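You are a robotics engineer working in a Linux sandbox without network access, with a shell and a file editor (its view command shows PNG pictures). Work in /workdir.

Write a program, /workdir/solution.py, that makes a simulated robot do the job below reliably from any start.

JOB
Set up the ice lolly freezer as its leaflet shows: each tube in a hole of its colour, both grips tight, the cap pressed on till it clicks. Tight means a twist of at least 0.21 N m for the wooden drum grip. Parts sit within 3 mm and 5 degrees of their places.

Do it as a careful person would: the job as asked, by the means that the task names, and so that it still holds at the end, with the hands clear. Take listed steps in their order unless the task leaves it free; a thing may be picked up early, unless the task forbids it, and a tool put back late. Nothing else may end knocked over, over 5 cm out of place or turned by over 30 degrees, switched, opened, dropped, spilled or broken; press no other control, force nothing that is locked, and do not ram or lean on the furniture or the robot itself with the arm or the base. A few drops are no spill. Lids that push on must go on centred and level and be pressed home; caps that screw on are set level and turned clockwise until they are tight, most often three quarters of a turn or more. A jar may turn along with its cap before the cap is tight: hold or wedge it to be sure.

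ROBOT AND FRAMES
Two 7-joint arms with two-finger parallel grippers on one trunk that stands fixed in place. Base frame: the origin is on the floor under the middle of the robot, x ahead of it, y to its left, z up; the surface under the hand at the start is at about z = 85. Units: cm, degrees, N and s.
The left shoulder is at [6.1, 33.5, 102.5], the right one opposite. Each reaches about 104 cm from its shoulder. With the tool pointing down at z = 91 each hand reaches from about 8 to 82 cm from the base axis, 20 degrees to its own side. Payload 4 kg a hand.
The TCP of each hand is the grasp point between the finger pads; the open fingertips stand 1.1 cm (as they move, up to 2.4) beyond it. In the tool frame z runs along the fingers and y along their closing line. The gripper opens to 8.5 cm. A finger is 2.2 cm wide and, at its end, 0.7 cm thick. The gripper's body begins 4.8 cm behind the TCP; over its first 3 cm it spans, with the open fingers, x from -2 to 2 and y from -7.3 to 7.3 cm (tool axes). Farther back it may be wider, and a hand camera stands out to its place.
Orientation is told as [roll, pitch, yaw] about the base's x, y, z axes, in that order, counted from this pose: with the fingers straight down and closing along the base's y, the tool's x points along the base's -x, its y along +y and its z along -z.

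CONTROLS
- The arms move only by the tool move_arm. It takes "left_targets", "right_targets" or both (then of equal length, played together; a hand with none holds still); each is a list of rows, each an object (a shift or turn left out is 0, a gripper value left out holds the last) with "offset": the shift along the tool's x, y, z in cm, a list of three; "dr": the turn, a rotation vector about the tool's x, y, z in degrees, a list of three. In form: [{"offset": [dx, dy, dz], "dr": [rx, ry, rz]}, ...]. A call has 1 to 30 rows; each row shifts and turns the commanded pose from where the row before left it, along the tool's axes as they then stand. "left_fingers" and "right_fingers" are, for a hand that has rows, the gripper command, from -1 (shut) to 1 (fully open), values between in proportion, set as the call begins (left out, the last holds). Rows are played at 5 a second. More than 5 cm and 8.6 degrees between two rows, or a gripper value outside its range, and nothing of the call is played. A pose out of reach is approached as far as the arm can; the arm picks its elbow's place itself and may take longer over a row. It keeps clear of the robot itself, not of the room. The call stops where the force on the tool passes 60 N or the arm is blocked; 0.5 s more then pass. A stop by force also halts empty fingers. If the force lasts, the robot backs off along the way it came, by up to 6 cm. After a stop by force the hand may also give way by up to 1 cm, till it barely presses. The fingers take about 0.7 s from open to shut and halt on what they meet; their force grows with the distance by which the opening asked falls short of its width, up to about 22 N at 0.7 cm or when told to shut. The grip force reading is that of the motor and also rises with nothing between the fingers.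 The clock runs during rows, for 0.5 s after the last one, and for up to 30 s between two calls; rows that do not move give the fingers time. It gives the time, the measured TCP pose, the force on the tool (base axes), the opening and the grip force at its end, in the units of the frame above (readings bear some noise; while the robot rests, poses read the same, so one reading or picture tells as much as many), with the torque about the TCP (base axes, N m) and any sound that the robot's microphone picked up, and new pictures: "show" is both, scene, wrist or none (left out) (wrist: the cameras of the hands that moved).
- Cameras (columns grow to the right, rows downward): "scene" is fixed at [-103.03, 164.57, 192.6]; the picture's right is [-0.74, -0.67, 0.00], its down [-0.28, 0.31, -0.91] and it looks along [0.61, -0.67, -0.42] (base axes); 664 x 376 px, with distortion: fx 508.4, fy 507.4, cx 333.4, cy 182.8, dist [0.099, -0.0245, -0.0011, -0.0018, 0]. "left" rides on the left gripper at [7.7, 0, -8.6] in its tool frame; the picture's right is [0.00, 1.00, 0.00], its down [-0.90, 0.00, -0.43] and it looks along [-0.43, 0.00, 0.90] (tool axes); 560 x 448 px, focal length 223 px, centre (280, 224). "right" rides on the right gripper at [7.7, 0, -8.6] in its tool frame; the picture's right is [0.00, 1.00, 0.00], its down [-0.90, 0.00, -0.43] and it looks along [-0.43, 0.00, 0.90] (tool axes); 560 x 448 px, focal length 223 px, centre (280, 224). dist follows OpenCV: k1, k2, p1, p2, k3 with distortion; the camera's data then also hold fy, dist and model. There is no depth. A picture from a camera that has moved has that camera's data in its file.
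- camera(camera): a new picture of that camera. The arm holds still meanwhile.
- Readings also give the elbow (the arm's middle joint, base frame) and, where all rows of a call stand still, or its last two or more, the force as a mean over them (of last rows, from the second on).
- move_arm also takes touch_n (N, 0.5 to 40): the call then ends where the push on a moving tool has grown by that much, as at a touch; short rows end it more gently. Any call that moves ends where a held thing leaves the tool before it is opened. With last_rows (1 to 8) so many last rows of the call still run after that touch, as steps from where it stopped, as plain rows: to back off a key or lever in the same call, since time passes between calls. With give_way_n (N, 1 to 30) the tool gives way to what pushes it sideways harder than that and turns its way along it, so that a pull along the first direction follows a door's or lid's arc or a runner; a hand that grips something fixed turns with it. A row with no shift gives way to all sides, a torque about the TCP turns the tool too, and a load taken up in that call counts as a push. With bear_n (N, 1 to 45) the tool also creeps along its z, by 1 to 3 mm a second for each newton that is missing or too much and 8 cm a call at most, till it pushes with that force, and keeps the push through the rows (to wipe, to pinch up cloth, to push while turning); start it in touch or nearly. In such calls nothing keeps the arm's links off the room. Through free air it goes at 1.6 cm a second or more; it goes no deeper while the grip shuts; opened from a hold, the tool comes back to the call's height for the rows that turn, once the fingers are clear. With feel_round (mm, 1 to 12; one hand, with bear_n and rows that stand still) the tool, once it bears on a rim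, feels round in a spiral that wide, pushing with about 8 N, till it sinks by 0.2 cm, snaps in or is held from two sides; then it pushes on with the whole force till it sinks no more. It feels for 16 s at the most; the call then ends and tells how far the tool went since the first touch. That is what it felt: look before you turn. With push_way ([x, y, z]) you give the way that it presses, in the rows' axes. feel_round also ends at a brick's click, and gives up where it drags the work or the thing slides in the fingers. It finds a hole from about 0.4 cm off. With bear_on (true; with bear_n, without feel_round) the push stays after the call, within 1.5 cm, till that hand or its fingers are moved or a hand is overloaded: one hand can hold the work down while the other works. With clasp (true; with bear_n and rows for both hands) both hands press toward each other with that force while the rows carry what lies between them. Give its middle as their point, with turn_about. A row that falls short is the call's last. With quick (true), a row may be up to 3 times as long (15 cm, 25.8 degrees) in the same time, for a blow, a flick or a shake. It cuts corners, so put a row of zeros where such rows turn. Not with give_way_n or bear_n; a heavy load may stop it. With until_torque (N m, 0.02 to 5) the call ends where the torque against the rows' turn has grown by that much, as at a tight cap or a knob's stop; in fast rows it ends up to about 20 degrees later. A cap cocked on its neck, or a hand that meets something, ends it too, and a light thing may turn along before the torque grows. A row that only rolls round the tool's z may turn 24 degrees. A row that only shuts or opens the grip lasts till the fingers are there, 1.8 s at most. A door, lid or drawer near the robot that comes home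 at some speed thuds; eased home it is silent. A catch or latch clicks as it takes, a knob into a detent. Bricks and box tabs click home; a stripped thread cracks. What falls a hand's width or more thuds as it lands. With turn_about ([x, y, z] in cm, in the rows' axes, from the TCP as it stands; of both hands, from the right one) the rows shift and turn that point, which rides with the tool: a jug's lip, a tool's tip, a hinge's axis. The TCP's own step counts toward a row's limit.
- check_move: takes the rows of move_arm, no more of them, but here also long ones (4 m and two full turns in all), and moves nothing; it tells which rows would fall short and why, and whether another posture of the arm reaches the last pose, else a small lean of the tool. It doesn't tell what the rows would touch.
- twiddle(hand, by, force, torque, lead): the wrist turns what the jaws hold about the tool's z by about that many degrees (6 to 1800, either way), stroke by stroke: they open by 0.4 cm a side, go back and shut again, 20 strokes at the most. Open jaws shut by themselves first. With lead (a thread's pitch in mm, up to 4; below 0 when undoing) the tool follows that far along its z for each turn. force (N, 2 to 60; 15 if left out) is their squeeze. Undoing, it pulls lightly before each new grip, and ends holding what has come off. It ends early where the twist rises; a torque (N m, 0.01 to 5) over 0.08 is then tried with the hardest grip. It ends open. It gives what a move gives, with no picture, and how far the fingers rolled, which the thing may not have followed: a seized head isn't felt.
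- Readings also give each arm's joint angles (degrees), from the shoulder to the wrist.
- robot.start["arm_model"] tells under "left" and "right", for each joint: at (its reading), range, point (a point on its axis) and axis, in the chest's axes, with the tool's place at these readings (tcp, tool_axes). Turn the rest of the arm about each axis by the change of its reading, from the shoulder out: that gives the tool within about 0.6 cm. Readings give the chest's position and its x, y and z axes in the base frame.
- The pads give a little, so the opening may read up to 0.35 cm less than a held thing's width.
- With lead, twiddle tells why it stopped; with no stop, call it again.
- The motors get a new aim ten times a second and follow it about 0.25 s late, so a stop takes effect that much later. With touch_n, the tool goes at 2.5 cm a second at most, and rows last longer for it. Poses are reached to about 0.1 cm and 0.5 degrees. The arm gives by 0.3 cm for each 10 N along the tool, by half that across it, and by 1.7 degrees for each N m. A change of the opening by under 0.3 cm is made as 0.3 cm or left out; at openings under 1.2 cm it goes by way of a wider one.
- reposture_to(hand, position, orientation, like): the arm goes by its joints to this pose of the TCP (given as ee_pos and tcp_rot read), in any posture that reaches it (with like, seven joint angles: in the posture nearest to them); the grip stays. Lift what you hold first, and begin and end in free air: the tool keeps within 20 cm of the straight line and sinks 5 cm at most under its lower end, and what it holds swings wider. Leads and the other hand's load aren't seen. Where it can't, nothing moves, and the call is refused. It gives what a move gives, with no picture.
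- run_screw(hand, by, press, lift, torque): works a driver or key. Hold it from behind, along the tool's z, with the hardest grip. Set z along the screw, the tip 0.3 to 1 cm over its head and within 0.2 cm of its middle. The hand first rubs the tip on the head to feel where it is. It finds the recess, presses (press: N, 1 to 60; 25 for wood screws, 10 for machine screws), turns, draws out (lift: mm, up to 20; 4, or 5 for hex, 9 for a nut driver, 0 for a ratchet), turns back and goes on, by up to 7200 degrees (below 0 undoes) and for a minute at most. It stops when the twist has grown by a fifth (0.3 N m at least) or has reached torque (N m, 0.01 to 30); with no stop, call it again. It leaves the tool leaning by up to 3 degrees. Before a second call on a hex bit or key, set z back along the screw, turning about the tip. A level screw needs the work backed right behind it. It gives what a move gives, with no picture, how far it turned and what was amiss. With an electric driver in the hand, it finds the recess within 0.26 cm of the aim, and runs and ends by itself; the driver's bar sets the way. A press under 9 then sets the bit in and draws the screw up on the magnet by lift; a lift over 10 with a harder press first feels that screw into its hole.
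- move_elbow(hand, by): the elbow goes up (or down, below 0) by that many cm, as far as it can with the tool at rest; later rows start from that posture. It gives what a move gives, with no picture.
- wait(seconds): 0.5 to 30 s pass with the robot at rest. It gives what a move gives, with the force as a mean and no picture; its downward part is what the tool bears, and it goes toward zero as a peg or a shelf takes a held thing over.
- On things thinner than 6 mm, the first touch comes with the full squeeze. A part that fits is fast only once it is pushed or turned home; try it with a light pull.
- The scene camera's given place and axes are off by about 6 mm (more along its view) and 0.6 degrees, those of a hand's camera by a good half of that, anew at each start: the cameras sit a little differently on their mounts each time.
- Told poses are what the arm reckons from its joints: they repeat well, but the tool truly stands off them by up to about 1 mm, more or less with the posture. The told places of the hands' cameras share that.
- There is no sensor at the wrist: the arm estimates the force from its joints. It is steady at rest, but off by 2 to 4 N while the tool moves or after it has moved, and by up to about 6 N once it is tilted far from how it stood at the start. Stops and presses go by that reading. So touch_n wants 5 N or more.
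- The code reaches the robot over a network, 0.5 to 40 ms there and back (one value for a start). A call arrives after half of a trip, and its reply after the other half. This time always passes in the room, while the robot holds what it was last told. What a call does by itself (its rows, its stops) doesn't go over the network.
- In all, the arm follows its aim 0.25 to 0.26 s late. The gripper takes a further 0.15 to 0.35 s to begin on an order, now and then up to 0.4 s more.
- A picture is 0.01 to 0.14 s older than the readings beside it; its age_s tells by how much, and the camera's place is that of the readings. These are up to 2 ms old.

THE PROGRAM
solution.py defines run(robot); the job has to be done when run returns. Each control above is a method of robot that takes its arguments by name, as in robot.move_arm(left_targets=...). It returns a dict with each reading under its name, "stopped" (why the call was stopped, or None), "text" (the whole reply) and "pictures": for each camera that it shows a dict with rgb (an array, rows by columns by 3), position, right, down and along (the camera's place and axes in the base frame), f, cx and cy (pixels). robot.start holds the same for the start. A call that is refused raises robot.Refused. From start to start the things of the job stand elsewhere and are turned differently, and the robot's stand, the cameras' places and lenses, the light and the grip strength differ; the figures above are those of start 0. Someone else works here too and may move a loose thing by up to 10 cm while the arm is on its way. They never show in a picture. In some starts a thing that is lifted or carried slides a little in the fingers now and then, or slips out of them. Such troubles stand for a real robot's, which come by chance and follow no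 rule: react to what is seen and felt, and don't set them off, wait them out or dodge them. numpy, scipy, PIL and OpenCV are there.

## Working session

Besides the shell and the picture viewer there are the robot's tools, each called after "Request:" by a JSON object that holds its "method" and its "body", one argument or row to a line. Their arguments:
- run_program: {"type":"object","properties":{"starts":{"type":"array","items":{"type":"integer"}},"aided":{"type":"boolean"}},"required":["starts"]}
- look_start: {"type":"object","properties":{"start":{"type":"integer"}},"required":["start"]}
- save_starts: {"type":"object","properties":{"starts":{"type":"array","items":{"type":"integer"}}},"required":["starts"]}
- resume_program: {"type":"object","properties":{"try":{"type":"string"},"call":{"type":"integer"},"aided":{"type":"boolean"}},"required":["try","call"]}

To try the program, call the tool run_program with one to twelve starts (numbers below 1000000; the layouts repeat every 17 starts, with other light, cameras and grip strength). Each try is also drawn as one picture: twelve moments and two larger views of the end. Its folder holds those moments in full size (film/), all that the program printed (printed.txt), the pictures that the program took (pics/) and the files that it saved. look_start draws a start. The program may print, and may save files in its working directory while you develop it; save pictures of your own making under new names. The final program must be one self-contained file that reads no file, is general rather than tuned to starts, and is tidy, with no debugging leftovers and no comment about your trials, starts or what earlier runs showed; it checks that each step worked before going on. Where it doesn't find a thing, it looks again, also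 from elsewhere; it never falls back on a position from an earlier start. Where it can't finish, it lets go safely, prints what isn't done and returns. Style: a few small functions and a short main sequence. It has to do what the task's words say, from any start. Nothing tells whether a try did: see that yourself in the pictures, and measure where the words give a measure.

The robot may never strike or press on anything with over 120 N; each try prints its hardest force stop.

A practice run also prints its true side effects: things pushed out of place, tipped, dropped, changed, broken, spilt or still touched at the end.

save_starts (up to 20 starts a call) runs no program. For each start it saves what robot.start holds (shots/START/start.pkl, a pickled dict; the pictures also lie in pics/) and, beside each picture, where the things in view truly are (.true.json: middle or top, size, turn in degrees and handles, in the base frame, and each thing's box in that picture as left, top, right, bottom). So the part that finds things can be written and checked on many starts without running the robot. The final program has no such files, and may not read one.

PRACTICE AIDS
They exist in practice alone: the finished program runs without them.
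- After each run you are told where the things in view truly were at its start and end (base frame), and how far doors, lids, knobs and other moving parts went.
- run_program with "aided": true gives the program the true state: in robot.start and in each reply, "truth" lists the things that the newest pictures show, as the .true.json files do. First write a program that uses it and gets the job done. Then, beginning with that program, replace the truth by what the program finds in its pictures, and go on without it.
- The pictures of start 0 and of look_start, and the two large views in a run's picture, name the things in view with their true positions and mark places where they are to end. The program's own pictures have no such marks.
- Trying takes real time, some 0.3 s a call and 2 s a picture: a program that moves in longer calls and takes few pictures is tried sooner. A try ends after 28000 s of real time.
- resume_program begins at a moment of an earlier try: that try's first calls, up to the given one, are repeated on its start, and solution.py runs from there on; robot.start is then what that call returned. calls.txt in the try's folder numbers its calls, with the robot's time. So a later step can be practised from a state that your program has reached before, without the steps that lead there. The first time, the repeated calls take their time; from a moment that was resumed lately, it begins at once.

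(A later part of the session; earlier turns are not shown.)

View /workdir/v/a.png

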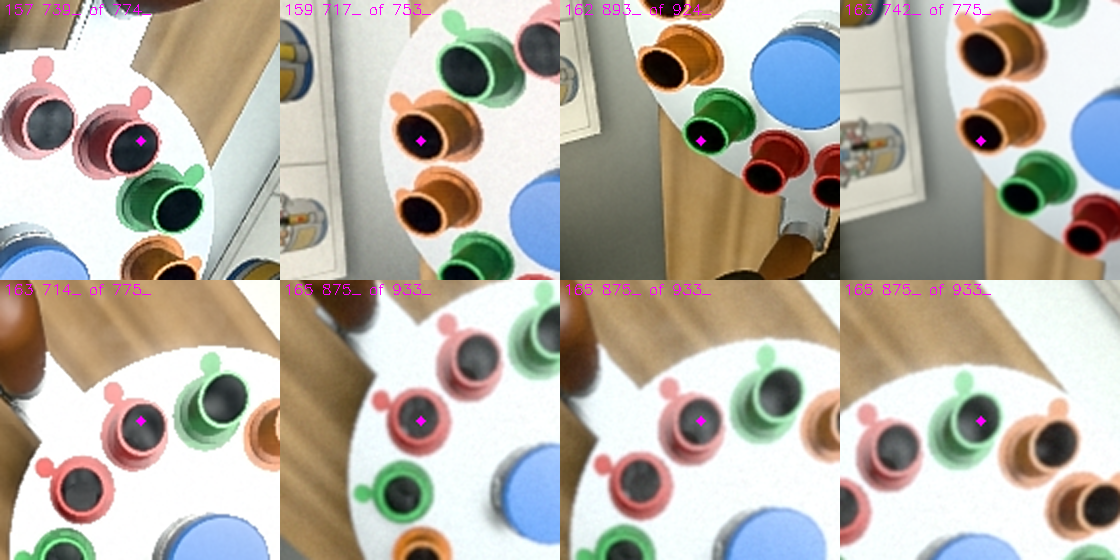

